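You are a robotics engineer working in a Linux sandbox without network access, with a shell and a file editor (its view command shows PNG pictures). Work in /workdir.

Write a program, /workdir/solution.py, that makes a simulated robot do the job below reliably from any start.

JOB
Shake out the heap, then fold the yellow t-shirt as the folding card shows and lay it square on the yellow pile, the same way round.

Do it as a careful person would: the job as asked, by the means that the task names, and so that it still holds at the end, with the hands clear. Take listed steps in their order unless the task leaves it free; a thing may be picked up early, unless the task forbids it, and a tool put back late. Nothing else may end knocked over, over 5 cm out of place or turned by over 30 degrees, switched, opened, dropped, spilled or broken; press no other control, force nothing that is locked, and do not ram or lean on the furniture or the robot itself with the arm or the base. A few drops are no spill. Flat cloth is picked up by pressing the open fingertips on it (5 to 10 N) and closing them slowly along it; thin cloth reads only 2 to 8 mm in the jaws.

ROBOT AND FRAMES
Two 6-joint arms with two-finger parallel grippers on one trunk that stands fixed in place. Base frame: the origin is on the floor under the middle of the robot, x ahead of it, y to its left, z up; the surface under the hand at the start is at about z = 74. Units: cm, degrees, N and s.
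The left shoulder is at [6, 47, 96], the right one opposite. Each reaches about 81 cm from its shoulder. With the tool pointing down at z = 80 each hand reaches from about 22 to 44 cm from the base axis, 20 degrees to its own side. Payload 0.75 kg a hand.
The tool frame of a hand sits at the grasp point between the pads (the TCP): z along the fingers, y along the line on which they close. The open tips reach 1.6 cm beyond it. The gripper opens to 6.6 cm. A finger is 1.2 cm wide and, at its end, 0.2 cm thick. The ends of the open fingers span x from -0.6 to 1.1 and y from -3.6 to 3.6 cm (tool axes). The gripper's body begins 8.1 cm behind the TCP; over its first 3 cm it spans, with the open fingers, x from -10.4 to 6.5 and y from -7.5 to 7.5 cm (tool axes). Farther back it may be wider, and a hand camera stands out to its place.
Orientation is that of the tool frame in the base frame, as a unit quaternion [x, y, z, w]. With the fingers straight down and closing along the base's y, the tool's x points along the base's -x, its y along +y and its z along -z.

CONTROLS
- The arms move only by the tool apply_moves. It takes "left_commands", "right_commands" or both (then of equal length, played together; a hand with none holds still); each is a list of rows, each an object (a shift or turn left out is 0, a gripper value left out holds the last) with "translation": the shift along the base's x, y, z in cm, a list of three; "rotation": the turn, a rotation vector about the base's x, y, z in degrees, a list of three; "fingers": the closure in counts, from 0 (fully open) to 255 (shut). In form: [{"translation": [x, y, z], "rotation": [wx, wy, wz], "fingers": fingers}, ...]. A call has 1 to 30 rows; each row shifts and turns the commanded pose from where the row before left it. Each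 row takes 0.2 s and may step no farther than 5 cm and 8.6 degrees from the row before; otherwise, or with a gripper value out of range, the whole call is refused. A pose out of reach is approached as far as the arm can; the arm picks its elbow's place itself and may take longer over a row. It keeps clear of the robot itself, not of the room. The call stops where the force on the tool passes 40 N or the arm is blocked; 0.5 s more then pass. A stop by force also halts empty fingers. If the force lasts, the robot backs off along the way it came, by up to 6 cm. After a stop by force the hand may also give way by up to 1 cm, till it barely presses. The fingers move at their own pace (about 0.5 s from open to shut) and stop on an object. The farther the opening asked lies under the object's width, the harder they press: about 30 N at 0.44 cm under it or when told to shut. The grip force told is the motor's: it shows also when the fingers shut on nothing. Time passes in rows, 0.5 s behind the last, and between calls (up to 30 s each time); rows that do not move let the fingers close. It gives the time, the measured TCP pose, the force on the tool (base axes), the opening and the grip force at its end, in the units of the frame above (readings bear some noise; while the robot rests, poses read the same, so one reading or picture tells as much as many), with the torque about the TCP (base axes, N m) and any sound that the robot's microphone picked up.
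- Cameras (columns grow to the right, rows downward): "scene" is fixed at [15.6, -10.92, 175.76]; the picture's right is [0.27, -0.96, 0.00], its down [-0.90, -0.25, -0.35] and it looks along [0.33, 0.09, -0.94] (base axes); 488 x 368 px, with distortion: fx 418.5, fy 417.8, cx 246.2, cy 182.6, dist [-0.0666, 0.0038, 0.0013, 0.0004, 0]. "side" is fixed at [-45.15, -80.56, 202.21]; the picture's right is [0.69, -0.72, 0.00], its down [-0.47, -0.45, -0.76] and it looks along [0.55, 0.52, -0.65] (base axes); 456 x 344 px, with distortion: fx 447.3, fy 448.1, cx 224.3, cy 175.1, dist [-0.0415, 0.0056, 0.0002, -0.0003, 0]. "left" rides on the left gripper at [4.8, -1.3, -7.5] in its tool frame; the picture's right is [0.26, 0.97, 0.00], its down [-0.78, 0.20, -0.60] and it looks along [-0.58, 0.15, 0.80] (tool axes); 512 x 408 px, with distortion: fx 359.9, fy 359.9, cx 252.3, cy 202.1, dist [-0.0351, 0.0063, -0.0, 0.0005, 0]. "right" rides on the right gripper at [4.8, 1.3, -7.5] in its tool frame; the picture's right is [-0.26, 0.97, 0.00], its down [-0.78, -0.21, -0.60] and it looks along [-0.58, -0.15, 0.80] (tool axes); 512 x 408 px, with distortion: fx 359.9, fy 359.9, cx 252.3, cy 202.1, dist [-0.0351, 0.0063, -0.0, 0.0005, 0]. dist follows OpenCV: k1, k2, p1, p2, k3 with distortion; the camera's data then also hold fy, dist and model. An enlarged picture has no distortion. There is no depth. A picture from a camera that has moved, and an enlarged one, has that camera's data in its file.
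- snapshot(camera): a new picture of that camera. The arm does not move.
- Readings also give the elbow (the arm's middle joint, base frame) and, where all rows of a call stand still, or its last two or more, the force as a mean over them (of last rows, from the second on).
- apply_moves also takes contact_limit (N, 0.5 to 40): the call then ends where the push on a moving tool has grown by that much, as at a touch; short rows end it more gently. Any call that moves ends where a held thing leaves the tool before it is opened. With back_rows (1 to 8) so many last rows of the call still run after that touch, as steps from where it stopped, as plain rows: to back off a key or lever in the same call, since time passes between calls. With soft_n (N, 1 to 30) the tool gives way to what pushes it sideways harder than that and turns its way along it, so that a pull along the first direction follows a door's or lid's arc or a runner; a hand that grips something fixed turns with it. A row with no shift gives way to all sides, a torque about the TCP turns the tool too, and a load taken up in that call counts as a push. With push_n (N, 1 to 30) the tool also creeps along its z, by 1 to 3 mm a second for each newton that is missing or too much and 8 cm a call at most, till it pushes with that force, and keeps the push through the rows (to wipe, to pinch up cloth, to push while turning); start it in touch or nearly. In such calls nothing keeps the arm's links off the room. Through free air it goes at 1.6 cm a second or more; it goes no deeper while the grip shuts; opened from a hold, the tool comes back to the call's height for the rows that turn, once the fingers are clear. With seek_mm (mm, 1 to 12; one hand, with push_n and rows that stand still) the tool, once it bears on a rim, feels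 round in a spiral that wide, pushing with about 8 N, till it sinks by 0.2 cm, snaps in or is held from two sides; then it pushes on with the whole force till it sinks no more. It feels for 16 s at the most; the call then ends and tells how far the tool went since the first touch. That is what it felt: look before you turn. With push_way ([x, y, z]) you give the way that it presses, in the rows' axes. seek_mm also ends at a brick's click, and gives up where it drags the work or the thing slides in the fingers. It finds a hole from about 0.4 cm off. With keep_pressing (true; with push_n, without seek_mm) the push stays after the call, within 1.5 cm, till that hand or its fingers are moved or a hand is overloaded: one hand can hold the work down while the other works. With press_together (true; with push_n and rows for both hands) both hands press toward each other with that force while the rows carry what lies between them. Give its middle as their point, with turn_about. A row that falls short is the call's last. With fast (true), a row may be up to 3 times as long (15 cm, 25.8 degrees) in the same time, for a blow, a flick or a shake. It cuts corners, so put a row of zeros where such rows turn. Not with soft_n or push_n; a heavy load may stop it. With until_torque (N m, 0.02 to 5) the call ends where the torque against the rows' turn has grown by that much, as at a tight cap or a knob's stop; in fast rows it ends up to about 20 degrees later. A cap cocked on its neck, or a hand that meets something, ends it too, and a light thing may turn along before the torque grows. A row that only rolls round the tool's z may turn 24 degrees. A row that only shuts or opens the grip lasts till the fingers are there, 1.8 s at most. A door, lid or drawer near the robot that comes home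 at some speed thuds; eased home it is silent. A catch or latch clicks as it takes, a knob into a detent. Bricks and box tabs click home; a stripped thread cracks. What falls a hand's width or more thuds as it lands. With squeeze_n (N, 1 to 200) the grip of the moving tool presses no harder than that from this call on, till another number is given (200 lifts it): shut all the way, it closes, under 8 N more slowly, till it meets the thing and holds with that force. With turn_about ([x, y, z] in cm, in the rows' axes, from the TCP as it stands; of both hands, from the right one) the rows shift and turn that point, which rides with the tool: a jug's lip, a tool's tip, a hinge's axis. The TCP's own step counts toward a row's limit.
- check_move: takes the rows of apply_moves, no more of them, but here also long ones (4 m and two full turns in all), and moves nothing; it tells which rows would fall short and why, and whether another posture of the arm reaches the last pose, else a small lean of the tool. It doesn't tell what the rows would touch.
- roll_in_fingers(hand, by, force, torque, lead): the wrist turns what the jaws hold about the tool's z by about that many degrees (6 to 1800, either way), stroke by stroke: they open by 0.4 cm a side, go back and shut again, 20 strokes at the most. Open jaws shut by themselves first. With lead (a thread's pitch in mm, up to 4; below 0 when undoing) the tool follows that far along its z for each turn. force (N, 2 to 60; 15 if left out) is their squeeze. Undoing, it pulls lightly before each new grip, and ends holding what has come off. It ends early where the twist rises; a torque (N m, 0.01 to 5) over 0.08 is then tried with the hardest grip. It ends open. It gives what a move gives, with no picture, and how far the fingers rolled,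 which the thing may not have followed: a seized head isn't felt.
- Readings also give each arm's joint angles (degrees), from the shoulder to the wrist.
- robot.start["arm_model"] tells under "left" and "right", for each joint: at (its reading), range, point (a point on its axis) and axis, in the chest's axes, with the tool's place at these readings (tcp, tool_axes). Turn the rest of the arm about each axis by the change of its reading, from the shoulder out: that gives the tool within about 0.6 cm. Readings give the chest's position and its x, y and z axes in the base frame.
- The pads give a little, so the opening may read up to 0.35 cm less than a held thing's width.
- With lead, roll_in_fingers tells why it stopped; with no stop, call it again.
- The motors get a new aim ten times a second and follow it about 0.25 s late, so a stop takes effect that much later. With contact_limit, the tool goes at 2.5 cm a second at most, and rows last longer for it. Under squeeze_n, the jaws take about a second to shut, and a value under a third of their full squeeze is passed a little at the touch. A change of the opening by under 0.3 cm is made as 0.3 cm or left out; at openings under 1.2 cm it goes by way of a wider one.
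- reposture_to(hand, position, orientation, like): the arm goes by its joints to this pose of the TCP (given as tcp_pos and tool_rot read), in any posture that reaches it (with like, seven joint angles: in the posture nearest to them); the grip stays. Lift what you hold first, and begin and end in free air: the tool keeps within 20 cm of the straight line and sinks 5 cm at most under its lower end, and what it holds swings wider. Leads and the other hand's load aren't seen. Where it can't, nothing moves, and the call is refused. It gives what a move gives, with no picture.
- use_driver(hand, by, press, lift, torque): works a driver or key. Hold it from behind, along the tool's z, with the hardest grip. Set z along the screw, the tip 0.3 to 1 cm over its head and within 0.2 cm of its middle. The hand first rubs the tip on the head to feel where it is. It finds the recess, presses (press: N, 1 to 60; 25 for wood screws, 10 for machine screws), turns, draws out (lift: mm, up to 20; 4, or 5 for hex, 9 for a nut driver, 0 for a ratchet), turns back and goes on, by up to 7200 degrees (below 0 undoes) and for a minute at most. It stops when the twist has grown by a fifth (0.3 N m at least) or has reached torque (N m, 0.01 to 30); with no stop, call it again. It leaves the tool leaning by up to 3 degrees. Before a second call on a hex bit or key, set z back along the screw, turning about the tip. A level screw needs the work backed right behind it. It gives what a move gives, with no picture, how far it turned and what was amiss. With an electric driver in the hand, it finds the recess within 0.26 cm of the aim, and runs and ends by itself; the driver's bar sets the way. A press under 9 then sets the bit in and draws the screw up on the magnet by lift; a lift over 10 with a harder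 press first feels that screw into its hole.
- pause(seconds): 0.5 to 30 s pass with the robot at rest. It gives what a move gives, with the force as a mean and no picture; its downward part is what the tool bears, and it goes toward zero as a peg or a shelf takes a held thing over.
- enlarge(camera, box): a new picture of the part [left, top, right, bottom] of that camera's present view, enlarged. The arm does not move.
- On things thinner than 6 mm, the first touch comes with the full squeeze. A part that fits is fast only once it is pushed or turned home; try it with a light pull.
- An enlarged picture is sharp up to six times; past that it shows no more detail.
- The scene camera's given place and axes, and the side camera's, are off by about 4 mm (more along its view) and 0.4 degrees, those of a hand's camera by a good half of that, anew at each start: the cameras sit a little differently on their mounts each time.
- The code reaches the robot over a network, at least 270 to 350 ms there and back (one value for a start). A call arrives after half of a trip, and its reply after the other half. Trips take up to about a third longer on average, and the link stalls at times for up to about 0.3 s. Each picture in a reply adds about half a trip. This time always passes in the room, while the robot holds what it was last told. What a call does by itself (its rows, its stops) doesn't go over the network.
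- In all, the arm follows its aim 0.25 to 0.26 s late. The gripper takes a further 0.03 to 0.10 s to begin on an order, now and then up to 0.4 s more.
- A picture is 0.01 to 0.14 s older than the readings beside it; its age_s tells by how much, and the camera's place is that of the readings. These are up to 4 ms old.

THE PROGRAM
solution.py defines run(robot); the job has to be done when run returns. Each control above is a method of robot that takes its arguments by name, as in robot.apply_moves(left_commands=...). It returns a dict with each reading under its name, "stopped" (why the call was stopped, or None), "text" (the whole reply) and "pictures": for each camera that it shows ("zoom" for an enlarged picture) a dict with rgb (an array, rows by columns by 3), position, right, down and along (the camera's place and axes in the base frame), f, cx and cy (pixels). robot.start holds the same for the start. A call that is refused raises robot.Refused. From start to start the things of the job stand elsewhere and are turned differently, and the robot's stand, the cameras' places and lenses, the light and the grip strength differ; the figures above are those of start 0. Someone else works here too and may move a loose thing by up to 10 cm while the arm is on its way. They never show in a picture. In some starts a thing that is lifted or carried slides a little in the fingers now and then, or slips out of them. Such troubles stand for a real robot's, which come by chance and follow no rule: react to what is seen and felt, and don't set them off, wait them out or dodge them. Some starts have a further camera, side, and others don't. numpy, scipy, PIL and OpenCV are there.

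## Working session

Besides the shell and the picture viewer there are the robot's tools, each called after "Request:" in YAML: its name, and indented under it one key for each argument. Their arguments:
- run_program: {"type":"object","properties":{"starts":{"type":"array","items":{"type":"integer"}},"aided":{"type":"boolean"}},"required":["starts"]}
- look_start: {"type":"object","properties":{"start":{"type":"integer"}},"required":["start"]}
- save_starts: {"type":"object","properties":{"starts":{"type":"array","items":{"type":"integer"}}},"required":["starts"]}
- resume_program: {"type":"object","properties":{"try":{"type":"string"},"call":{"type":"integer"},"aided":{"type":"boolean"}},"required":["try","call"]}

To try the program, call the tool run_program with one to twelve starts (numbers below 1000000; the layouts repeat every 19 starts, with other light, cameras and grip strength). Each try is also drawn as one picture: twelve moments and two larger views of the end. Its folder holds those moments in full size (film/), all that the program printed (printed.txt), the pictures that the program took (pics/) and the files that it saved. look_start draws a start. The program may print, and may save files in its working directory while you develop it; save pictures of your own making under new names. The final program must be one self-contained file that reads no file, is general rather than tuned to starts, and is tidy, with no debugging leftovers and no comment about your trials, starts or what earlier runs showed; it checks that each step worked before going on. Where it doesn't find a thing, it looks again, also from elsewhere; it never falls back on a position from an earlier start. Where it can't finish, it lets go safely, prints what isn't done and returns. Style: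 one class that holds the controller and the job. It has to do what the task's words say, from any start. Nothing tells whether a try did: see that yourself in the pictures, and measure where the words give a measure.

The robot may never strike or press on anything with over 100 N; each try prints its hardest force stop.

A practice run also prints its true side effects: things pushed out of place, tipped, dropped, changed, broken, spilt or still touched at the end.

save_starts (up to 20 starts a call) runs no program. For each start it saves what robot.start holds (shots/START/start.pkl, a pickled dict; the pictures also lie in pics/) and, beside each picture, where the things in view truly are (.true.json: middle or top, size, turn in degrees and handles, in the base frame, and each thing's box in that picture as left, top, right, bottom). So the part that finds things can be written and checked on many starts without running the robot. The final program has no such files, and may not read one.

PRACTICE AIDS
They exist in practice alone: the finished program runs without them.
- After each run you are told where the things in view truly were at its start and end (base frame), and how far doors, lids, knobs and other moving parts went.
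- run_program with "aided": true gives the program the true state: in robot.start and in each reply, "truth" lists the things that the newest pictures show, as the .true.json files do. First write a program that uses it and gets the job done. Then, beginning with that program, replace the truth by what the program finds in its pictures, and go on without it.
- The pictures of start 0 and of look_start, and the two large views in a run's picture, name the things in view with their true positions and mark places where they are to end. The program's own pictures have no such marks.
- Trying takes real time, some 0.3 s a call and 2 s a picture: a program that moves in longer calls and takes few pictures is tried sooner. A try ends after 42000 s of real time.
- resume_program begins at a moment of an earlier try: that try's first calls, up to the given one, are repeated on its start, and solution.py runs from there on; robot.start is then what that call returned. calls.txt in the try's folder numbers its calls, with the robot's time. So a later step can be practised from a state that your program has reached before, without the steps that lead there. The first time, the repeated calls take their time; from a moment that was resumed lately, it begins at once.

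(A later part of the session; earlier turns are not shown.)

```bash
cd /workdir; sed -n 1,480p src/b_job.py
```

```text
class ShirtFolder:
    """The controller and the job."""

    def __init__(self, robot):
        self.robot, self.state = robot, robot.start
        self.scene = robot.start['pictures']['scene']
        self.errors = np.zeros(len(ERROR_SIZES))
        self.aim, self.sent, self.held = {}, {}, set()
        self.view = self.shirt = self.rim = None
        self.free = self.obstacles = self.edge = self.right_limit = None
        self.frame = self.pile = self.side_shift = None
        self.pile_top, self.print_spot, self.pile_was = PILE_TOP, PRINT_SPOT, []
        for hand in HANDS:
            self.resync(hand)

    # ------------------------------------------------------------ moving

    def call(self, control, **arguments):
        reply = getattr(self.robot, control)(**arguments)
        if 'left_tcp_pos' in reply:
            self.state = reply
        return reply

    def reading(self, hand):
        rotation = Rotation.from_quat(self.state[hand + '_tool_rot'])
        direction = rotation.apply(UP)
        tip, lean = self.state[hand + '_tcp_pos'] + FINGERTIP * direction, lean_of(direction)
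        twist = bearing((swing(lean).inv() * rotation).apply([-1, 0, 0]))
        return np.r_[tip, lean, outward(hand, tip) + wrap(twist - outward(hand, tip))]

    def width(self, hand):
        return self.state[hand + '_gripper_width']

    def error(self, hand, pose):
        """What a pose that the motors read lacks, to be the pose that the scene camera sees."""
        direction = swing(pose[3:5]).apply(-UP)
        shift, turn = error_terms(hand, pose[:3], direction, self.scene['position'])
        turned = Rotation.from_rotvec(turn @ self.errors).apply(direction)
        return np.r_[shift @ self.errors, 0, lean_of(turned) - pose[3:5], 0]

    def where(self, hand):
        return self.reading(hand) + self.error(hand, self.reading(hand))

    def for_motors(self, hand, pose):
        return within_reach(hand, pose - self.error(hand, within_reach(hand, pose)))

    def resync(self, hand):
        self.sent[hand], self.aim[hand] = self.reading(hand), self.where(hand)

    def lag(self, hand):
        """How far the soft arm trails its command."""
        return np.r_[np.clip(self.sent[hand] - self.reading(hand), -2.2, 2.2)[:3], 0, 0, 0]

    def gap(self):
        return norm((self.where('left') - self.where('right'))[:3])

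    def raised(self, hands, height):
        return {hand: self.aim[hand] + height * RISE for hand in hands}

    def carrying(self, hand, point, lean=(0, 0), twist=None):
        """A pose at point, twisted as asked or as now, as far as that is easy on the wrist."""
        twist = self.aim[hand][5] if twist is None else twist
        return np.r_[point, lean, np.clip(twist, outward(hand, point) - 150, outward(hand, point) + 150)]

    def rows(self, leg, hands, speed):
        """Rows for one leg: it may name poses for hands, an opening and a least number of rows."""
        routes = {hand: np.vstack([self.aim[hand], leg.get(hand, self.aim[hand])]) for hand in hands}
        count = max(len(route) + int(norm(np.diff(route * (3, 3, 3, 1, 1, 1), axis=0)).sum() / 6)
                    for route in routes.values())
        paths = {hand: np.array([self.sent[hand]] + [self.for_motors(hand, pose) if hand in leg else self.sent[hand]
                                                     for pose in resampled(route, np.linspace(0, 1, count)[1:])])
                 for hand, route in routes.items()}
        steps = np.diff(list(paths.values()), axis=1)
        turns = (norm(steps[..., 3:5]) + abs(steps[..., 5])) / (21 if speed > PLAIN_SPEED else 7.5)
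        effort = np.r_[0, np.cumsum(np.maximum(norm(steps[..., :3]) / speed, turns).max(0) + 1e-6)]
        marks = np.linspace(0, effort[-1], 1 + max(int(np.ceil(effort[-1])), leg.get('rows', 1)))
        rows = {}
        for hand in hands:
            poses = resampled(paths[hand], marks, effort)
            turned = Rotation.concatenate([orientation(pose) for pose in poses])
            shifts = np.diff(poses[:, :3] - FINGERTIP * turned.apply(UP), axis=0)
            rotations = (turned[1:] * turned[:-1].inv()).as_rotvec(degrees=True)
            rows[hand] = [{'translation': shift.tolist(), 'rotation': rotation.tolist()}
                          for shift, rotation in zip(shifts, rotations)]
            if 'opening' in leg:
                opening = leg['opening'][hand] if isinstance(leg['opening'], dict) else leg['opening']
                rows[hand][0]['fingers'] = round(255 * (1 - opening / FULL_OPENING))
            self.aim[hand], self.sent[hand] = routes[hand][-1], poses[-1]
        return rows

    def move(self, *legs, speed=PLAIN_SPEED, leeway=4.5, **options):
        """Play legs one after another; speed is in cm a row. Raises if stopped or if a grip is lost."""
        hands = [hand for hand in HANDS if any(hand in leg for leg in legs)]
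        parts = [self.rows(leg, hands, leg.get('speed', speed)) for leg in legs]
        rows = {hand + '_commands': [row for part in parts for row in part[hand]] for hand in hands}
        if max(leg.get('speed', speed) for leg in legs) > PLAIN_SPEED:
            options['fast'] = True
        for first in range(0, len(rows[hands[0] + '_commands']), 30):
            self.call('apply_moves', **{name: some[first:first + 30] for name, some in rows.items()}, **options)
            if self.state['stopped']:
                break
        astray = [hand for hand in hands if norm((self.sent[hand] - self.reading(hand))[:3]) > leeway]
        for hand in hands if self.state['stopped'] else astray:
            self.resync(hand)
        emptied = {hand for hand in self.held if self.width(hand) < 0.02}
        self.held -= emptied
        expect(not emptied, 'the shirt slipped from the fingers')
        expect(not self.state['stopped'], f"a move was stopped ({self.state['stopped']})")
        expect(not astray, 'a hand did not get where it was sent')

    def follow(self, stages, **options):
        """Take both hands through a list of poses for the two."""
        self.move({hand: [poses[hand] for poses in stages] for hand in HANDS}, **options)

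    def park(self, *hands):
        hands = hands or HANDS
        self.move({hand: self.aim[hand] + max(88 - self.aim[hand][2], 0) * RISE for hand in hands},
                  {hand: np.r_[PARKED[hand], 0, 0, outward(hand, PARKED[hand])] for hand in hands}, speed=12, leeway=15)
        for hand in hands:
            if norm(self.lag(hand)) > 1.3:
                self.resync(hand)

    def press(self, force, down, *legs):
        """Press the fingertips down from the given poses, and keep them pressed through the legs."""
        self.move(down, {'rows': 4}, *legs, push_n=force, push_way=[0, 0, -1], squeeze_n=60)
        for hand in down:
            self.sent[hand][2] = self.aim[hand][2] = self.reading(hand)[2] - 0.6

    def let_go(self, *hands):
        """Open the hands, draw them back along their fingers and take them out of the view."""
        self.held -= set(hands)
        back = {hand: self.aim[hand] + np.r_[swing(self.aim[hand][3:5]).apply(5.5 * UP), 0, 0, 0] for hand in hands}
        for _ in range(2):
            with suppress(RuntimeError):
                self.move({'opening': 3.2, 'rows': 2}, back, {hand: pose + 4 * RISE for hand, pose in back.items()}, speed=3)
                break
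        self.park(*hands)

    def smooth_and_let_go(self, *hands):
        """Open the fingers along the table, which undoes their pinch, and take the hands away."""
        self.held -= set(hands)
        self.press(3, {hand: self.aim[hand] + self.lag(hand) - 0.5 * RISE for hand in hands}, {'opening': 4.5})
        self.let_go(*hands)

    def shake(self, *hands):
        down, up = self.raised(hands, -12), self.raised(hands, 0)
        self.move(down, {}, up, {}, down, {}, up, {}, speed=14)

    # ------------------------------------------------------------ looking

    def snapshot(self, camera):
        return self.call('snapshot', camera=camera)['pictures'][camera]

    def look(self, *others):
        """Find the pile, the shirt, and the part of the shirt's rim that shows against the table.

        Other pictures fill in what the scene camera does not show.
        """
        self.scene = self.snapshot('scene')
        pictures = [self.scene, *others]
        if self.side_shift is not None:
            side = self.snapshot('side')
            pictures.append({**side, 'position': side['position'] + self.side_shift})
        self.view = view = merged(*map(top_view, pictures))
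        if 'left' not in self.held and self.print_spot is not None:
            piles = (find_folded(top_view(picture, self.pile_top), self.print_spot, self.pile) for picture in pictures)
            self.pile = next((pile for pile in piles if pile is not None), self.pile)
        cloth, cover = cloth_in(view), self.pile_cover(0.8)
        fingers = bool(self.held) & (view.green < 0.6 * ndimage.maximum_filter(view.green, 5 * PIXELS))
        hidden = grow(shrink(~cloth & (fingers | ~view.wood), 0.4), 1.2) | grow(cover, 0.6)
        self.shirt = grow(largest(shrink(cloth & ~cover, 0.6)), 1.0) & cloth & ~cover
        self.rim = GRID[border(self.shirt) & ~hidden]

    def pile_cover(self, margin):
        """What the pile, with a margin round it, hides of the table."""
        camera, cover = np.array(self.scene['position']), np.zeros(GRID_SHAPE, bool)
        for z in (TABLE, self.pile_top) if self.pile is not None else ():
            spots = camera[:2] + (GRID - camera[:2]) * (camera[2] - z) / (camera[2] - TABLE)
            cover |= (abs(local(spots, self.pile)) < FOLDED_HALF + margin).all(-1)
        return cover

    def shirt_shows(self):
        return self.shirt.sum() > 100 * PIXELS ** 2

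    def find_shirt(self):
        """Look until the shirt and the pile show; the last time also with the cameras of the free hands."""
        for hands in ((), (), sorted(set(HANDS) - self.held)):
            self.look(*(picture for hand in hands for picture in self.pictures_from(hand)))
            if self.pile is not None and self.shirt_shows():
                return
        raise RuntimeError(f"the {'yellow pile' if self.pile is None else 'shirt'} is not to be seen")

    def pictures_from(self, hand):
        """Pictures of the table on a hand's own side, taken with its camera."""
        pictures = []
        for y in np.sign(SHOULDER[hand][1]) * np.array([12, 26, 40]):
            self.move({hand: np.r_[26, y, 104, 0, 0, 0], 'opening': FULL_OPENING}, {}, speed=10)
            picture, pose = dict(self.snapshot(hand)), self.reading(hand)
            error = self.error(hand, pose)
            turn = orientation(pose + error) * orientation(pose).inv()
            picture['position'] = pose[:3] + error[:3] + turn.apply(picture['position'] - pose[:3])
            pictures.append({**picture, **{axis: turn.apply(picture[axis]) for axis in ('right', 'down', 'along')}})
        self.park(hand)
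        return pictures

    def survey(self):
        """Find the pile and the free part of the table, and learn where the hands truly are."""
        self.park()
        self.find_shirt()
        self.edge, turn = find_front_edge(self.view)
        expect(abs(turn) < 28, 'the table does not lie in reach of both hands')
        self.find_free_table()
        self.calibrate()
        if not sample(self.view.seen, [(self.edge + 8, self.right_limit - 4), (50, self.right_limit - 4)]).all():
            self.bring_in_side_camera()
            self.find_shirt()
            self.find_free_table()

    def bring_in_side_camera(self):
        """Use the side camera, if there is one, lined up with the scene camera by the print on the pile."""
        if 'side' in self.robot.start['pictures']:
            pile = find_folded(top_view(self.snapshot('side'), PILE_TOP), PRINT_SPOT, self.pile)
            self.side_shift = at((0, 0) if pile is None else place(PRINT_SPOT, self.pile) - place(PRINT_SPOT, pile), 0)

    def find_free_table(self):
        """Note what part of the table is free, and where that ends on the right."""
        self.free = self.view.wood | self.view.yellow | self.view.purple
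        self.obstacles = GRID[grow(shrink(~self.free, 1.0), 1.0) & (GRID[..., 0] > self.edge + 4)]
        x, y = self.obstacles.T
        self.right_limit = y[(x < 54) & (y < min(-10, GRID[self.shirt][:, 1].min() - 2))].max(initial=-65)

    def far_limit(self, right, left):
        """Where the free table ends, ahead of the robot, between two values of y."""
        x, y = self.obstacles.T
        return x[(x > 52) & (y > right) & (y < left)].min(initial=90)

    def off_card(self, pose):
        """Whether a gripper stays clear of the card, which leans back from where the free table ends."""
        parts = pose[:3] + orientation(pose).apply([(0, 0, 0), (-11, 0, -11.5)])
        return all(x + 1.5 - 0.25 * (z - TABLE) < self.far_limit(y - 4, y + 4) for x, y, z in parts)

    def pile_side(self):
        return self.pile[1] - half_spans(self.pile)[1] - 0.7

    def showing_poses(self, hand):
        """Varied poses in which the scene camera sees the fingertips from the side, over the table."""
        random, camera = np.random.default_rng(0), np.array(self.scene['position'])
        side = 1 if hand == 'left' else -1
        low, high = np.array([33, -15, 88]), np.array([min(52, self.far_limit(-20, 30) - 12), 32, 92])
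        backdrop = shrink(ndimage.binary_fill_holes(self.free) & (GRID[..., 0] > self.edge), 3)
        for _ in range(6000):
            tip = random.uniform(low, high) * (1, side, 1)
            lean = random.uniform(15, 55) * heading(random.uniform(0, 360))
            pose = np.r_[tip, lean, outward(hand, tip) + random.uniform(-50, 50)]
            sight = orientation(pose).inv().apply(unit(camera - tip))
            if (abs(sight[1]) > 0.7 and -0.6 < sight[0] < 0.2 and arm_can(hand, tip, lean[None])[0]
                    and sample(backdrop, camera + (tip - camera) * (camera[2] - TABLE) / (camera[2] - tip[2])) > 0.5):
                yield pose

    def calibrate(self):
        """Fit the arms' errors to where the scene camera sees the fingertips."""
        terms, measured = [], []
        for hand in HANDS:
            wanted = len(measured) + 2 * 11
            for pose in islice(self.showing_poses(hand), 25):
                self.move({hand: pose, 'opening': 0}, {}, speed=10)
                tip, rotation = self.reading(hand)[:3], orientation(self.reading(hand))
                pixels = project(self.scene, tip + 6 * np.array([(1, 0, 0), (-1, 0, 0), (0, 1, 0), (0, -1, 0)]))
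                box = np.clip([pixels.min(0), pixels.max(0)], 0, self.scene['rgb'].shape[1::-1]).astype(int)
                picture = self.call('enlarge', camera='scene', box=box.ravel().tolist())['pictures']['zoom']
                seen = find_fingertips(picture, tip, rotation)
                if seen is not None:
                    terms.extend(error_terms(hand, tip, rotation.apply(UP), self.scene['position'])[0])
                    measured.extend(seen - tip[:2])
                if len(measured) == wanted:
                    break
            self.park(hand)
        if measured:
            self.errors = fit_errors(terms, measured)
        for hand in HANDS:
            self.aim[hand] = self.sent[hand] + self.error(hand, self.sent[hand])

    # ------------------------------------------------------------ gripping cloth

    def grip(self, hand, cost, pose, opening, sweep=(0, 0)):
        return SimpleNamespace(cost=cost, pose=pose, bulk=bulk(hand, pose), opening=opening, sweep=np.r_[sweep, 0, 0, 0, 0])

    def corner_grips(self, hand, corner, deeper=0.0, opening=3.5):
        """Pinches near a corner, with both fingertips level on the cloth."""
        depth, leans = depth_in(self.shirt) - deeper, np.arange(-10, 47, 2.0)
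        spots = GRID[(norm(GRID - corner) < 5.5 + 2 * deeper) & (depth >= 1.2) & (GRID[..., 0] > self.edge + 1.2)][::2]
        error = self.error(hand, within_reach(hand, np.r_[corner, TABLE, 0, 0, 0]))[:3]
        for turn in np.arange(-96, 101, 8.0):
            twist = outward(hand, corner) + turn
            jaw = heading(twist + 90) * opening / 2
            fit = spots[np.minimum(sample(depth, spots + jaw), sample(depth, spots - jaw)) >= 0.6]
            tips = np.column_stack([fit, np.full(len(fit), TABLE)])
            cost = norm(fit - corner)[:, None] + 0.02 * abs(leans) + 0.003 * abs(turn)
            cost[~arm_can(hand, tips[:, None] - error, leans[:, None] * heading(twist), 58.2)] = np.inf
            if np.isfinite(cost).any():
                spot, lean = np.unravel_index(cost.argmin(), cost.shape)
                pose = np.r_[tips[spot], leans[lean] * heading(twist), twist]
                if off_deck(pose) > 1:
                    yield self.grip(hand, cost.min(), pose, opening)

    def edge_grips(self, hand, spot, outer, opening, tilt, leeway=(-30, 30), most_turn=115, sweeps=True):
        """Pinches in which one finger stays on a spot, while the other comes from the bearing outer.

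        That one is lower by tilt, runs along the table and sweeps the cloth's edge up against the first.
        """
        tip, leans = at(spot, TABLE), np.arange(-26, 47, 2.0)
        true_tip = tip - self.error(hand, within_reach(hand, np.r_[tip, 0, 0, 0]))[:3]
        for turn in np.arange(-most_turn, most_turn + 1, 3.0):
            twist = outward(hand, spot) + turn
            askew = wrap(twist + 90 - outer, 180)
            way = heading(outer + askew)
            vectors = leans[:, None] * heading(twist) - tilt * way
            cost = (leans / 30) ** 2 + 0.001 * abs(turn) + (askew / 25) ** 2
            possible = np.flatnonzero(arm_can(hand, true_tip, vectors, 58.2) & (leeway[0] <= askew <= leeway[1])
                                      & arm_can(hand, true_tip + at(way * opening / 2, 0), vectors, 58.4))
            for index in possible[cost[possible].argsort()][::3]:
                pose = np.r_[tip, vectors[index], twist]
                if min(off_deck(pose), off_deck(pose + np.r_[way * opening / 2, 0, 0, 0, 0])) > 1:
                    yield self.grip(hand, cost[index], pose, opening, way * sweeps)

    def nearest_grips(self, hand, corner, deeper=0.0):
        """Pinches at a corner, or else as near to it as the hand can get."""
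        rim = GRID[border(self.shirt)][::15]
        for point in [corner, *rim[norm(rim - corner).argsort()]]:
            grips = list(self.corner_grips(hand, point, deeper))
            if self.choose({hand: grips}):
                return grips
        return []

    def choose(self, options):
        """The best of the hands' grips that keep the arms apart, or None."""
        holding = [bulk(hand, self.aim[hand]) for hand in self.held]
        for some in sorted(product(*options.values()), key=lambda some: sum(grip.cost for grip in some)):
            grips = dict(zip(options, some))
            landing = (bulk(hand, grip.pose + z * RISE) for hand, grip in grips.items() for z in (0, 4, 8))
            if ((len(some) < 2 or clearance(some[0].bulk, some[1].bulk) > 0.5)
                    and all(clearance(arm, other) > 2.4 for other in holding for arm in landing)):
                return grips
        return None

    def pinch(self, grips, force, thickness):
        """Press the open fingertips on the cloth and close them along it."""
        def above(height):
            return {hand: grip.pose + grip.opening / 2 * grip.sweep + height * RISE for hand, grip in grips.items()}

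        def stroke(share):
            return {'opening': {hand: max(grip.opening * (1 - share), 1.3) * (share < 1) for hand, grip in grips.items()},
                    **{hand: down[hand] - (min(share + 0.2, 1) * grip.opening / 2 + 0.08 * force) * grip.sweep
                       - 0.11 * share * grip.opening * RISE for hand, grip in grips.items()}}

        self.move({**above(12), 'opening': {hand: grip.opening for hand, grip in grips.items()}, 'speed': 12}, {},
                  {**above(1.8 + thickness), 'speed': 3.5})
        down = {hand: self.aim[hand] + self.lag(hand) - (1.2 + 0.7 * thickness) * RISE for hand in grips}
        sweeping = any(grip.sweep.any() for grip in grips.values())
        strokes = [{'rows': 3}, *map(stroke, (0.2, 0.45, 0.7, 1))] if sweeping else []
        held = set(self.held)
        try:
            self.press(force, down, *strokes, {'opening': 0})
        except RuntimeError as trouble:
            expect(self.held == held, trouble)
            self.press(force / 2, self.raised(grips, 0), {'opening': 0})

    def take(self, options, force=7, thickness=0.3, least=(0.1, 0.1, 0.1)):
        """Pinch the cloth; a hand that catches too little smooths it and reaches further in.

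        least gives, for each try, the width that the fingers have to read.
        """
        held_before = set(self.held)
        for deeper, width in zip((0, 0.4, 0.8), least):
            grips = self.choose({hand: some for hand, some in options(deeper).items() if hand not in self.held})
            expect(grips, 'a part of the shirt is out of reach')
            self.pinch(grips, force, thickness)
            self.held |= {hand for hand in grips if width < self.width(hand) < 2.2}
            missed = [hand for hand in grips if hand not in self.held]
            if not missed:
                return
            self.move({hand: self.aim[hand] + grips[hand].opening / 2 * grips[hand].sweep + 0.6 * RISE for hand in missed}, speed=1.5)
            self.smooth_and_let_go(*missed)
            if self.held == held_before:
                self.find_shirt()
        raise RuntimeError('the fingers did not catch the cloth')

    def take_corner(self, hand, find):
        """Take the corner that a function finds in the shirt's outline."""
        self.take(lambda deeper: {hand: self.nearest_grips(hand, find(self.shirt), deeper)}, force=6)

    # ------------------------------------------------------------ shaking out

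    def shake_out(self):
        """Spread the shirt out by one of its sides; if it was held by other corners, begin again at a sleeve."""
        first_corner = loose_corner
        for _ in range(3):
            self.take_first_corner(first_corner)
            self.take_side()
            self.spread_out()
            if not self.far_side() and far_part(self.shirt) == 'collar':
                self.take_corner('right', draped_sleeve)
                self.spread_out()
            if self.far_side():
                self.let_go('left')
                self.find_shirt()
                return
            self.put_down('left')
            first_corner = draped_sleeve if self.shirt.sum() > OPEN_AREA else loose_corner
        raise RuntimeError('the shirt did not come to lie open')

    def take_side(self):
        """Go from corner to corner until the left hand holds a corner of the hem, and the right one the sleeve above it."""
        for _ in range(3):
            self.hang_and_trail(65)
            self.take_corner('left', trailing_corner)
            self.hang_and_drape()
            if hem_lies_free(self.edge + 27, self.shirt):
                self.put_down('left')
                self.take_corner('left', far_left_corner)
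                self.hang_and_drape()
            elsewhere = norm(GRID - self.aim['right'][:2] - (3, 0)) > 13
            self.put_down('right')
            sleeve = find_sleeve(self.shirt, elsewhere)
            self.take_corner('right', partial(free_corner, elsewhere, self.edge + 15.5))
            if not sleeve or sleeve.side > 0:
                return
            self.put_down('left')
        raise RuntimeError('the hands did not get hold of a side of the shirt')

    def put_down(self, hand):
        """Let go of a corner, clear of the table's edge."""
        self.move({hand: self.carrying(hand, at(self.aim[hand][:2] + (2 if hand == 'right' else 5, 0), TABLE + 2))})
        self.let_go(hand)
        self.find_shirt()

    def take_first_corner(self, find):
        """Take a corner with the right hand; the left one fetches it if it is too far for that."""
        self.find_shirt()
        corner = find(self.shirt)
        left, right = (min((norm(grip.pose[:2] - corner) for grip in self.nearest_grips(hand, corner)), default=99)
                       for hand in HANDS)
        if right <= max(left, 3.3):
            self.take_corner('right', find)
            return
        self.take_corner('left', find)
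        self.lay_aside()
        self.find_shirt()
        self.take_corner('right', lambda shirt: furthest(GRID[shirt], (0, 1)))

    def lay_aside(self):
        """Lay what is held on the free part of the table, with the held part to the left, and let go."""
        hands, x = sorted(self.held), max(38, self.edge + 12)
        places = {'left': -6, 'right': -24} if len(hands) == 2 else {hands[0]: -14}

        def over(z, onward=0):
            return {hand: self.carrying(hand, (x, places[hand] + onward, z)) for hand in hands}

        self.move({**self.raised(hands, 8), 'speed': 4}, over(115, 19), over(115), over(94),
                  {**over(TABLE + 2, min(self.pile_side() - 5, 3) - max(places.values())), 'speed': 4}, speed=7)
        self.let_go(*hands)

    def hang_and_trail(self, length):
        """Shake the shirt by one corner, then trail it over the table so that its lowest corner lies free.

        length is how far it hangs down at most; if it turns out to be much shorter, it is trailed once more.
        """
        x, first = max(40, self.edge + 14), min(self.pile_side() - 4, 10)
        last = max(first - length + 15, self.right_limit + 3)
        self.move({**self.raised(['right'], 8), 'speed': 4}, {'right': self.carrying('right', (41, -15, TABLE + length + 3))},
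                  speed=10)
        self.shake('right')
        self.move({'right': self.carrying('right', (x, first, TABLE + length - 7)), 'speed': 7}, {},
                  {'right': self.carrying('right', (x, first, TABLE + length - 14))},
                  {'right': self.carrying('right', (x, last, TABLE + length - first + last))})
        self.find_shirt()
        corner = trailing_corner(self.shirt)
        if norm(corner - SHOULDER['left'][:2]) > 68 and length > 45:
```

```bash
cd /workdir; sed -n 480,1010p src/b_job.py | head -c 29500
```

```text
        if norm(corner - SHOULDER['left'][:2]) > 68 and length > 45:
            self.hang_and_trail(max(length - max(first - 6 - corner[1], 8), 38))

    def hang_and_drape(self):
        """Shake the shirt by two opposite corners and drape it so that a third lies free."""
        gap = np.clip(self.gap() + 6, 30, 49.5)
        y = min(self.pile_side() - 3, max(8, self.right_limit + 55))

        def both(x, z, slack=0):
            return {'left': self.carrying('left', (x, y, z)), 'right': self.carrying('right', (x, y - gap + slack, z))}

        start = min(max(62, self.edge + 36), self.far_limit(y - gap + 10, y + 5) - 4)
        self.move({**self.raised(['left'], 6), 'speed': 3}, both(44, 100), both(46, 124), speed=8)
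        self.shake(*HANDS)
        last = both(self.edge + 5.5, TABLE + 3, 2)
        last['left'] = self.carrying('left', last['left'][:3], twist=last['left'][5] - 110)
        self.move(both(start, 109), both(self.edge + 6, 90), {**last, 'speed': 5})
        self.find_shirt()

    def stretched(self, left, right, gap):
        """Poses at two points, with the right one shifted along y so that they are gap apart."""
        left, right = within_reach('left', np.r_[left, 0, 0, 0])[:3], np.array(right, float)
        right[1] = left[1] - np.sqrt(max(gap ** 2 - (right - left)[0] ** 2 - (right - left)[2] ** 2, 400))
        return {'left': self.carrying('left', left), 'right': self.carrying('right', right)}

    def choose_frame(self):
        """Decide where the flat shirt is to lie: between the things on the table, with its collar to the right.

        Returns the y along which the left hand carries the hem, and the x up to which the table is free there.
        """
        hem = max(min(self.right_limit + 53, self.pile_side() - 4, 12), self.right_limit + 49.5, min(self.pile_side() - 6, 6))
        far = self.far_limit(hem - 16, hem + 2)
        middle = np.clip(far - 22, 35.5, max(38.5, 32 + 0.6 * hem))
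        self.frame = np.array([max(self.edge + 12.3, middle), hem + HEM_CORNER[1], -90.0])
        return hem - 2, far

    def spread_out(self):
        """Shake the shirt by two corners and unroll it on the table toward the robot. The left hand keeps its hold."""
        (y, far), way = self.choose_frame(), heading(175)
        ends = place([(-14, -33), (-22, 0)], self.frame)

        def stage(rest, lift=0, back=0):
            hanging = np.maximum(rest + (ends - ends[1]) @ way, 0)[:, None]
            left, right = np.hstack([ends - way * (hanging + 6 * min(rest / 22, 1) - back), TABLE + 1.7 + hanging + lift])
            left[0] = min(left[0], self.frame[0] + 26, far)
            return self.stretched(left, right + max(ROBOT_FRONT + 1.5 - right[0], 0) * np.array([1, 0, 1.5]), 32)

        self.move({**self.raised(HANDS, 5), 'speed': 3}, stage(49, 13, 24), speed=7)
        self.shake(*HANDS)
        self.move(stage(49, 5), {'rows': 2}, speed=4)
        self.follow([stage(rest) for rest in np.linspace(49, 0, 25)], speed=4)
        self.let_go('right')
        self.find_shirt()

    # ------------------------------------------------------------ measuring the shirt in its frame

    def own_cloth(self):
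        return local(GRID[self.shirt], self.frame)

    def far_corners(self):
        """The far corner of the hem and the tip of the far sleeve."""
        own = self.own_cloth()
        return furthest(own[own[:, 1] < max(-15, own[:, 1].min() + 1)], (1, -1)), furthest(own, (1, 0.1))

    def side_at(self, side, low, high):
        """Where the cloth ends on one side of the middle line, between two places along it."""
        own = self.own_cloth()
        return side * np.median([(side * own[abs(own[:, 1] - v) < 0.3, 0]).max(initial=0)
                                 for v in np.linspace(low, high, 9)])

    def middle_at(self, low, high):
        return (self.side_at(1, low, high) + self.side_at(-1, low, high)) / 2

    def end_at(self, end, u):
        """Where the cloth ends toward its collar (1) or its hem (-1), so far beside the middle line."""
        own = self.own_cloth()
        return end * (end * own[abs(own[:, 0] - u) < 0.5, 1]).max(initial=0)

    def ends(self):
        places = np.linspace(-7, 7, 15)
        return np.median([self.end_at(-1, u) for u in places]), np.percentile([self.end_at(1, u) for u in places], 85)

    def side_line(self, side):
        """How far from the middle line a folded side runs at the hem and at the sleeve, and how ragged it is."""
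        u, v = local(self.rim, self.frame).T
        beside = (side * u > 6) & (v > -31) & (v < 6)
        expect(np.ptp(np.r_[v[beside], -12]) > 10, 'a side of the shirt is not to be seen')
        slope, at_sleeve = theilslopes(side * u[beside], v[beside], method='joint')[:2]
        ragged = np.percentile(abs(side * u[beside] - at_sleeve - slope * v[beside]), 95)
        return np.array([at_sleeve - 33 * slope, at_sleeve]), ragged

    # ------------------------------------------------------------ folding

    def print_shows(self):
        return (self.view.purple & shrink(self.shirt, 2)).sum() > 0.6 * PIXELS ** 2

    def lay_face_down(self):
        """Turn the shirt over until it lies flat and face down. Its near side folds in as it comes down."""
        face_up, was_flat = self.print_shows(), True
        for _ in range(4 + face_up):
            self.turn_over()
            face_up, flat = not face_up or self.print_shows(), self.fit_frame(-6)
            if flat and not face_up and self.near_side_is_in():
                return
            expect(flat or was_flat, 'the shirt stays rumpled')
            was_flat = flat
        raise RuntimeError('the shirt did not come to lie flat')

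    def far_side(self):
        """Points of the rim beside the far corner of the hem and on the far shoulder; None if the shirt does not lie open.

        Where the collar has flopped over, the second point lies further out, where the shoulder is flat.
        """
        (corner, tip), own = self.far_corners(), local(GRID[border(self.shirt)], self.frame)
        ring = own[abs(norm(own - corner) - 1.6) < 0.2]
        sleeve = self.rim[norm(local(self.rim, self.frame) - tip + (0, 2)) < 15]
        if not len(ring) or len(sleeve) < 50 or self.shirt.sum() < OPEN_AREA:
            return None
        frame, misfit = register(sleeve, traced(OUTLINE), np.r_[place(tip - SLEEVE_TIP, self.frame), self.frame[2]])
        seam = traced([MID_SHOULDER, *HALF_OUTLINE[2:4]])
        distance, nearest = cKDTree(own).query(local(place(seam, frame), self.frame))
        flat = (distance < 1.6).argmax()
        spots = place([furthest(ring, (-1, -1)), own[nearest[flat]]], self.frame)
        fits = norm(tip - SLEEVE_TIP) < 14 and abs(frame[2] - self.frame[2]) < 24 and np.median(misfit) < 0.6
        return SimpleNamespace(spots=spots, shoulder=seam[flat]) if fits and 33 < norm(spots[0] - spots[1]) < 50 else None

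    def far_side_grips(self, deeper):
        side = self.far_side()
        expect(side, 'the shirt does not lie open')
        along = unit(side.spots[0] - side.spots[1])
        ways = unit(normals(self.shirt, side.spots) + (along, -along))
        return {hand: self.edge_grips(hand, spot - (inside + deeper) * way, bearing(way), inside + 1.55 + deeper, 5)
                for hand, spot, way, inside in zip(HANDS, side.spots, ways, (2.4, 2.0))}

    def turn_over(self):
        """Lift the far side by its hem and its shoulder, shake the shirt and trail it, taut, toward the robot.

        The side by which it is held, with its sleeve, is folded in at the end.
        """
        self.take(self.far_side_grips)
        held = np.array([HEM_CORNER + (-1.8, 1.8), self.far_side().shoulder - (0.3, 1.5)])
        (y, far), taut = self.choose_frame(), np.ptp(held[:, 1])
        gap = np.clip(taut, self.gap() - 0.3, self.gap() + (4 if self.gap() > 34 else 2))
        y -= max(taut - gap, 0)
        side, lengths = self.frame[0] + HEM_CORNER[0] + 2.3, HEM_CORNER[0] + held[:, 0]
        spare = np.clip(min(67, far - 0.5) - side, 0, 7)

        def stage(share, over=0):
            heights = lengths + share * (3.5 - lengths)
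            x = side + spare * (1 - share) - trailing(lengths, heights) + (0, 1.2 * min(over, 9))
            return self.stretched(*np.column_stack([x, (y, y), TABLE + 1.7 + heights + over]), gap)

        self.move({**self.raised(HANDS, 5), 'speed': 3}, self.stretched((50, y, 129), (50, 0, 125.5), gap), speed=7)
        self.shake(*HANDS)
        self.move(stage(0, 13), {'rows': 2}, speed=6)
        self.follow([stage(0, 9)] + [stage(share) for share in np.linspace(0, 1, 16) ** 1.6], speed=4)
        self.find_shirt()
        self.fit_frame(2)
        inward = np.clip(held[:, 0] - (18.4, 19.2) - local([self.aim[hand] for hand in HANDS], self.frame)[:, 0], -2.5, 14)
        ends = self.stretched(*(at(self.aim[hand][:2] + (x, 0), TABLE + 1.7) for hand, x in zip(HANDS, inward)), gap)
        self.move({hand: arc(self.aim[hand], ends[hand], 1.8) for hand in HANDS}, speed=3)
        self.note('down')
        self.smooth_and_let_go(*HANDS)
        self.find_shirt()

    def fit_frame(self, beyond):
        """Fit the frame to the outline beyond a line along the shirt. Returns whether that is a flat shirt's."""
        frame = self.frame
        for _ in range(2):
            u, v = local(self.rim, frame).T
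            expect((u > beyond).sum() > 100, 'the shirt does not lie open')
            frame, _ = register(self.rim[(u > beyond) & ((u < 15) | (v < -10))], traced(OUTLINE), frame)
        own = local(self.rim, frame)
        misfit = cKDTree(traced(OUTLINE)).query(own[own[:, 0] > beyond])[0]
        corners = sample(depth_in(self.shirt), place([HEM_CORNER, SLEEVE_TIP], frame))
        self.misfit = np.r_[np.percentile(misfit, [50, 80, 92, 100]), corners], frame
        if np.median(misfit) > 0.8 or abs(frame[2] - self.frame[2]) > 10:
            return False
        self.frame = frame
        return np.percentile(misfit, 92) < 1.45 and corners.min() > -2.2

    def near_side_is_in(self):
        line, ragged = self.side_line(-1)
        return (abs(line - FOLDED_HALF[0]) < (2.3, 1.7)).all() and ragged < 1.5

    def far_corner_grips(self, deeper):
        """Pinches that close across the shirt, at the far corner of the hem and at the tip of the far sleeve."""
        corner, tip = self.far_corners()
        side = self.side_at(1, corner[1] + 1, corner[1] + 2)
        spot = side - 2.4 - deeper, self.end_at(-1, side - 1.5) + 1.8 + deeper / 2
        grips = {hand: [grip for grip in self.corner_grips(hand, place(point, self.frame), deeper / 2)
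                        if abs(wrap(grip.pose[5] - self.frame[2], 180)) < 36] for hand, point in zip(HANDS, (corner, tip))}
        if not deeper:
            grips['left'] = list(self.edge_grips('left', place(spot, self.frame), self.frame[2] + 90, 3.9, 4)) or grips['left']
        return grips

    def folded_over(self, hand, line, slack, z, lean):
        """A hand's pose mirrored in a line along the shirt, and leaning further as the cloth turns over."""
        pose, across = self.aim[hand], axes(self.frame[2])[0]
        u, v = local(self.where(hand), self.frame)
        return self.carrying(hand, at(place((2 * line - u + slack, v), self.frame), TABLE + z),
                             pose[3:5] + (lean - 2 * pose[3:5] @ across) * across,
                             pose[5] - 2 * wrap(pose[5] - self.frame[2], 180))

    def fold_far_side(self):
        """Fold the far side and its sleeve in; the hands stop short and go the rest by what the camera sees."""
        lines = np.clip(2 * FOLDED_HALF[0] - self.side_line(-1)[0], 8.5, 12)
        self.take(self.far_corner_grips)
        self.move({'left': arc(self.aim['left'], self.folded_over('left', lines[0], 1.8, 2.5, 25), 4),
                   'right': arc(self.aim['right'], self.folded_over('right', lines[1], 3.5, 4.5, 41), 7)}, speed=3)
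        self.find_shirt()
        further = np.clip((2.2, 2.7) * (self.side_line(1)[0] - lines), -1, (4.5, 7))[:, None] * axes(self.frame[2])[0]
        self.move({hand: self.aim[hand] - np.r_[shift, 0, 0, 0, 0] for hand, shift in zip(HANDS, further)}, speed=2)
        self.let_go(*HANDS)
        self.find_shirt()
        line, ragged = self.side_line(1)
        expect(abs(line - lines).max() < 2 and ragged < 1.5, 'the far side did not fold along its line')

    def hem_grips(self, deeper):
        """Pinches that sweep up all layers of the hem, as near to the strip's two sides as the hands can get."""
        grips = dict.fromkeys(HANDS, [])
        for (hand, side), inset in product(zip(HANDS, (1, -1)), (2.1, 3.2, 4.3, 5.4)):
            u = self.side_at(side, -33, -28) - inset * side
            spot = place((u, self.end_at(-1, u) + 3.1 + deeper), self.frame)
            grips[hand] = grips[hand] or list(self.edge_grips(hand, spot, self.frame[2] + 180, 5 + deeper, 7, (-20, 60)))
        return grips

    def fold_hem(self):
        """Draw the strip to where both hands reach its collar, and fold the hem up to that. Returns the packet's length."""
        self.take(self.hem_grips, force=8, thickness=0.8, least=(0.265, 0.2, 0.14))
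        middle, hem_middle = self.middle_at(-2, 7), self.middle_at(-33, -28)
        shoulders = (self.end_at(1, middle - 8.6) + self.end_at(1, middle + 8.6)) / 2
        places = {hand: local(self.aim[hand], self.frame)[0] - hem_middle + middle for hand in HANDS}
        height = self.draw_strip(*place([(hem_middle, -33), (middle, shoulders)], self.frame))

        def carried(hand, short, z, turned):
            point, twist = place((places[hand], shoulders - 4.1 - short), self.frame), self.aim[hand][5]
            return self.carrying(hand, at(point, TABLE + z), (0, -10) if hand == 'left' else (5, 30),
                                 twist - 2 * turned * wrap(twist + 90 - self.frame[2], 180))

        path = resampled([(20, min(height, 19), 0.4), (14, 17, 0.5), (8, 13, 0.7), (3, 8, 0.9), (0, 4, 1)], np.linspace(0, 1, 9))
        self.follow([kept_apart({hand: carried(hand, *stage) for hand in HANDS}) for stage in path], speed=3)
        self.move({hand: self.aim[hand] + self.lag(hand) * (1, 1, 0, 0, 0, 0) for hand in HANDS})
        self.let_go(*HANDS)
        self.find_shirt()
        fold, collar = self.ends()
        width = self.side_at(1, fold + 3, collar - 4) - self.side_at(-1, fold + 3, collar - 4)
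        expect(abs(width - 20.6) < 1.9 and abs(collar - fold - 24.9) < 1.7, 'the hem did not fold to the right size')
        return collar - fold

    def draw_strip(self, hem, collar):
        """Raise the hem and carry it along until the collar end has slid into reach. Returns the hem's height."""
        goal, own = np.array([max(39.3, self.edge + 11.6), -11.5]), local(self.rim, self.frame)
        out = goal[0] - hem[0] + 0.7 * (goal - (hem + collar) / 2)[0]
        x, y = self.aim['right'][:2] + (out, 0) - SHOULDER['right'][:2]
        along = min(np.sqrt(74.5 ** 2 - x ** 2) - y, goal[1] - collar[1] - 3)
        height = np.clip(14 + (goal[1] - collar[1] - along - 3) / 0.85, 14, 23)
        self.follow([{hand: self.aim[hand] + np.r_[share * np.array([out, along, height]), 0, 0, 0] for hand in HANDS}
                     for share in ((0.5, 0.2, 0.4), (1, 1, 1))], speed=3)
        self.find_shirt()
        self.frame = self.frame + np.r_[goal - collar, 0]
        for _ in range(2):
            u, v = local(self.rim, self.frame).T
            self.frame, misfit = register(self.rim[(v > -2) & (abs(u) < 17)], own[own[:, 1] > -6], self.frame, 20)
        expect(np.median(misfit) < 0.8, 'the shirt did not slide along as a whole')
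        return height

    # ------------------------------------------------------------ stacking

    def pusher(self, way, length, turn, overhang):
        """The hand and the poses that push the pile by a side, or None.

        overhang is how far the fingers' face may lean over the pile.
        """
        side = round(wrap(way - self.pile[2]) / 90) % 2
        lever = -130 * np.radians(turn) / length
        if abs(lever) > FOLDED_HALF[side] - 4.5:
            return None

        def spot(share, gap):
            middle, now = after_push(self.pile, way, share * length, share * turn)[:2], way + share * turn
            return np.r_[middle - (FOLDED_HALF[1 - side] + gap) * heading(now) + lever * heading(now + 90), now]

        touch = 0.6 - 1.1 * heading(way - self.pile[2])[0]
        for gap, tilt, hand in product((3.6, touch + 2.2, 2.6), range(-12, overhang + 1, 4), HANDS):
            spots = [spot(0, gap), *(spot(share, touch) for share in (0, 0.33, 0.67, 1)), spot(1, 3)]
            for facing, lean in ((180, tilt), (0, 30 - tilt)):
                turns = [wrap(now + facing - outward(hand, (x, y))) for x, y, now in spots]
                poses = [np.r_[x, y, TABLE + 1.1, lean * heading(now + facing), outward(hand, (x, y)) + turned]
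                         for (x, y, now), turned in zip(spots, turns)]
                if (max(np.abs(turns)) < 160 and poses[0][0] > ROBOT_FRONT + 0.9
                        and all(arm_can(hand, pose[:3], pose[None, 3:5], 58.0)[0] and off_deck(pose) > 0.5 for pose in poses)
                        and (heading(way)[0] > -0.7 or self.off_card(poses[0]))):
                    return hand, poses
        return None

    def slide_pile(self, shortfall, enough, overhang=24, keep_left_of=-np.inf):
        """Push the pile until the shortfall of its frame is small enough. Returns whether it is."""
        def room(pile):
            return pile[:2] - (max(self.edge + 9, 37), keep_left_of + half_spans(pile)[1])

        for _ in range(6):
            if shortfall(self.pile) <= enough:
                return True
            options, least_room = [], np.minimum(room(self.pile) - 0.6, 0)
            for push in product(self.pile[2] + np.arange(0, 360, 90), np.arange(2, 19, 1.5), np.arange(-36, 37, 4)):
                end = after_push(self.pile, *push)
                if (room(end) > least_room).all() and shortfall(end) < shortfall(self.pile) - 0.5:
                    options.append((shortfall(end) + 0.04 * push[1] + 0.045 * abs(push[2]), push))
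            plans = ((push, self.pusher(*push, overhang)) for _, push in sorted(options))
            push, plan = next((item for item in plans if item[1]), (None, None))
            if plan is None:
                break
            hand, poses = plan
            self.pile_was.append(self.pile)
            self.move({hand: poses[0] + 14 * RISE, 'opening': FULL_OPENING, 'speed': 10}, {}, {hand: poses[0] + RISE})
            sag = self.lag(hand) * RISE
            self.move({hand: poses[0] + sag}, {hand: [pose + sag for pose in poses[1:-1]], 'speed': 1.3},
                      {hand: poses[-1] + sag})
            self.park(hand)
            self.pile = after_push(self.pile, *push)
            self.look()
        return shortfall(self.pile) <= enough

    def make_room(self):
        """Push the pile aside if it lies where the hem is to be folded."""
        self.slide_pile(lambda pile: max(13.5 - pile[1] + half_spans(pile)[1], 0), 1.5)

    def fetch_pile(self):
        """Push the pile to where the right hand, too, can lay its corner of the shirt on it."""
        home = (self.pile_was or [self.pile])[0]

        def beyond(pile):
            return max(norm(place((-9.2, 6.7), pile) - SHOULDER['right'][:2]) - 72.5, 0)

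        def askew(pile):
            return max(abs(wrap(pile[2] - 8)) - 11, 0) + 3 * max(abs(wrap(pile[2] - home[2])) - 15, 0)

        self.slide_pile(lambda pile: beyond(pile) + 0.1 * askew(pile), 1.2, keep_left_of=GRID[self.shirt][:, 1].max() + 0.7)
        expect(beyond(self.pile) < 3.5, 'the pile is out of reach of the right hand')

    def collar_grips(self, deeper):
        """Pinches that sweep up all layers of the packet at the two corners beside the collar."""
        collar, tilt, grips = self.ends()[1], 9 - 5 * deeper, {}
        for hand, side, outer in zip(HANDS, (-1, 1), (-38, 45)):
            spot = self.side_at(side, collar - 9, collar - 3) - 3.25 * side, collar - 7 - deeper
            sweep = partial(self.edge_grips, hand, place(spot, self.frame), self.frame[2] + outer, 6.4)
            grips[hand] = list(sweep(tilt, (-12, 12), 66)) or sweep(tilt / 2, (-24, 24), 80)
        return grips

    def take_collar_end(self, length):
        """Take the packet by its collar end. Returns what it is like."""
        self.take(self.collar_grips, force=10, thickness=2, least=(0.47, 0.44, 0.4))
        collar = self.ends()[1]
        fold = collar - length
        near, far = (self.side_at(side, collar - 9, collar - 3) for side in (-1, 1))
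        frame = np.r_[place((self.middle_at(fold + 3, collar - 6), fold), self.frame), self.frame[2]]
        held = {hand: np.r_[self.where(hand)[:3], self.aim[hand][3:]] for hand in HANDS}
        return SimpleNamespace(frame=frame, grips=held, length=length, half_width=(far - near) / 2,
                               hang=np.mean([local(grip, frame)[1] for grip in held.values()]))

    def holding(self, packet, frame, v, z, hung, pitch=0.0):
        """The hands' poses over a frame that lies on the packet's fold and faces as its collar first did.

        As the packet comes to hang, they draw its top edge straight; with pitch they tip that edge over.
        """
        poses, across, turned = {}, axes(frame[2])[0], frame[2] - packet.frame[2]
        for (hand, grip), inward in zip(packet.grips.items(), (1, -1)):
            lean = grip[3:5] @ axes(packet.frame[2]).T @ axes(frame[2])
            ridge = heading(grip[5] + turned) * np.sign(inward * heading(grip[5] + turned) @ across)
            slant = abs(wrap(grip[5] + 90 - packet.frame[2], 180)) + lean @ ridge
            lying = np.r_[place((local(grip, packet.frame)[0], v), frame), z, lean, grip[5] + turned]
            tip = place((-inward * (packet.half_width - 1.4), v), frame)
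            twist = max(frame[2] + 90 + inward * pitch, outward(hand, tip) - 165)
            poses[hand] = lying + hung * (np.r_[tip, z, inward * slant * across, twist] - lying)
        return kept_apart(poses)

    def levelled(self, poses):
        """Poses that make up for the arms' sag, but not for the pull of the cloth between the hands."""
        return {hand: pose + self.lag(hand) * (1, 0, 1, 0, 0, 0) for hand, pose in poses.items()}

    def laying_frame(self, packet, v=0.0, aside=0.0):
        """The frame under the hands, when they have gone v from over the pile's fold toward its collar.

        It makes up for a packet that hangs crooked, so that its print would land aside.
        """
        u = -0.5 - aside * (1.73 - 1.33 * v / packet.hang)
        facing = packet.frame[2] + wrap(self.pile[2] + 270 - packet.frame[2]) - 90
        return np.r_[place((u, v - 0.3 - packet.length / 2), self.pile), facing - 3 + 2.2 * aside]

    def swing_round(self, packet):
        """Lift the packet until it hangs, and turn it round on the way to the pile."""
        hang, first, last = packet.hang, packet.frame, self.laying_frame(packet)
        high, lifted = PILE_TOP + hang + 4, np.r_[place((0, hang / 2), first), first[2]]
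        rising = [(hang - 1, TABLE + 6, 0), (0.7 * hang, TABLE + 0.75 * hang, 0.15), (hang / 2, TABLE + hang + 2, 0.3),
                  (hang / 2, high, 0.3)]
        self.follow([self.holding(packet, first, *stage) for stage in rising]
                    + [self.holding(packet, lifted + share * (last - lifted), 0, high, 0.3 + 0.7 * share)
                       for share in np.linspace(0.1, 1, 10)], speed=3.5)
        self.note('hang')
        expect(min(map(self.width, HANDS)) > 0.32, 'some layers slipped from the fingers')

    def lay_on_pile(self, packet):
        """Set the fold on the pile's and lay the packet down backward; if it lands aside, raise it and aim anew."""
        hang, aside = packet.hang, 0.0
        path = resampled([(0, hang + 1.5, 0), (0.5, hang - 0.5, 12), (0.5 * hang, 0.75 * hang, 25),
                          (0.8 * hang, 0.45 * hang, 38), (hang, 4, 50)], np.linspace(0, 1, 9))

        def over(v, z, pitch=0.0):
            return self.holding(packet, self.laying_frame(packet, v, aside), 0, PILE_TOP + z, 1, pitch)

        for tries_left in (2, 1, 0):
            self.follow([self.levelled(over(0, hang + 5)), over(0, hang + 2.5)], speed=2)
            for stages in (path[:1], path[1:5], path[5:]):
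                self.follow([self.levelled(over(*stage)) for stage in stages], speed=3)
            self.note('laid')
            spot = self.print_on_pile()
            if spot is None or abs(spot[0] - 0.75) < 0.55 or not tries_left:
                return
            self.follow([self.levelled(over(*stage)) for stage in [*path[::-1], (0, hang + 4)]], speed=3)
            aside = np.clip(aside + spot[0] - 0.75, -2.5, 2.5)

    def stack(self, length):
        """Turn the packet over onto the pile, and smooth the corners by which it was held."""
        packet = self.take_collar_end(length)
        self.print_spot, self.pile_top = None, PILE_TOP + 2.5
        self.swing_round(packet)
        self.lay_on_pile(packet)
        self.let_go(*HANDS)
        self.note('stack')
        for start, end in (((0, -1), (0, 13.5)), ((2, -1), (9.5, 12.5)), ((-2, -1), (-9.5, 12.5))):
            self.stroke(start, end)
        self.park('left')
        self.check_stack()

    def stroke(self, start, end):
        """Brush the shirt on the pile with the spread fingers of the left hand."""
        first, last = (np.r_[point, PILE_TOP + 3.1, 0, 0, self.pile[2] - 180] for point in place([start, end], self.pile))
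        self.move({'left': first + 12 * RISE, 'opening': 4, 'speed': 10}, {}, {'left': first + 3 * RISE})
        sag = self.lag('left') * RISE
        self.move({'left': [first + sag, last + sag]}, {'left': last + 8 * RISE}, speed=2.5)

    def print_on_pile(self):
        """Where on the pile the print of the topmost shirt lies; None unless all of it shows."""
        self.look()
        purple = largest(top_view(self.scene, self.pile_top).purple & (norm(GRID - self.pile[:2]) < 15))
        return local(GRID[purple].mean(0), self.pile) if purple.sum() > 19 * PIXELS ** 2 else None

    def check_stack(self):
        """The shirt's print has to show where the pile's did, and no cloth beside the pile."""
        spot = self.print_on_pile()
        beside = cloth_in(self.view) & (norm(GRID - self.pile[:2]) < 24) & ~self.pile_cover(2.2)
        expect(not shrink(beside, 0.4).any() and not self.shirt_shows(), 'the shirt does not lie square on the pile')
        expect(spot is not None and (abs(spot - PRINT_SPOT) < (3.1, 2.3)).all(),
               'the shirt does not lie smooth and face up on the pile')
        self.print_spot = spot

    def clear_pile(self):
        """Take the shirt off the pile, by its middle or by a part that hangs over."""
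        def on_top(deeper):
            spot = at(place((0, 10 * deeper - 2), self.pile), PILE_TOP)
            return {'left': [self.grip('left', 0, within_reach('left', np.r_[spot, 0, 0, outward('left', spot)]), 4.5)]}

        self.look()
        if not self.shirt_shows():
            self.take(on_top, thickness=2.5)
        elif (self.shirt & self.pile_cover(2)).any():
            self.take_corner('left', lambda shirt: GRID.reshape(-1, 2)[depth_in(shirt).argmax()])
        if self.held:
            self.move(self.raised(['left'], 22), speed=4)
            self.lay_aside()
        self.print_spot, self.pile_top = PRINT_SPOT, PILE_TOP
        self.look()

    def note(self, tag):
        pass

    def return_pile(self):
        """Push the pile back the way it came."""
        places = self.pile_was[::-1]
        for goal in places:
            if pile_distance(places[-1], self.pile) > 3.2:
                self.slide_pile(partial(pile_distance, goal), 2.2 if goal is places[-1] else 2.8, 0)
        for goal in places[-1:]:
            self.slide_pile(partial(pile_distance, goal), 4.2, 12)
        self.pile_was = places[-1:]

    # ------------------------------------------------------------ the job

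    def attempt(self):
        if self.print_spot is None:
            self.clear_pile()
        if self.pile_was and self.pile[1] < self.pile_was[0][1]:
            self.return_pile()
        self.shake_out()
        self.make_room()
        self.lay_face_down()
        self.fold_far_side()
        length = self.fold_hem()
        self.fetch_pile()
        self.stack(length)

    def succeeds(self, step):
        """Run a step. If it goes wrong, say why, take the free hands away and lay down whatever is held."""
        troubles = RuntimeError, ValueError, IndexError, self.robot.Refused
        try:
            step()
            return True
        except troubles as trouble:
            print(f'A step went wrong: {trouble}.')
        remedies = [partial(self.let_go, hand) for hand in HANDS[::-1] if hand not in self.held]
        if self.held:
            remedies.append(self.lay_aside)
        for remedy in remedies + [partial(self.let_go, hand) for hand in HANDS]:
            with suppress(*troubles):
                remedy()
        return False

    def run(self):
        """Do the job. Where a step goes wrong, the shirt is shaken out and folded anew."""
        ready = any(self.succeeds(self.survey) for _ in range(2))
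        stacked = ready and any(self.succeeds(self.attempt) for _ in range(MOST_ATTEMPTS) if self.state['
```

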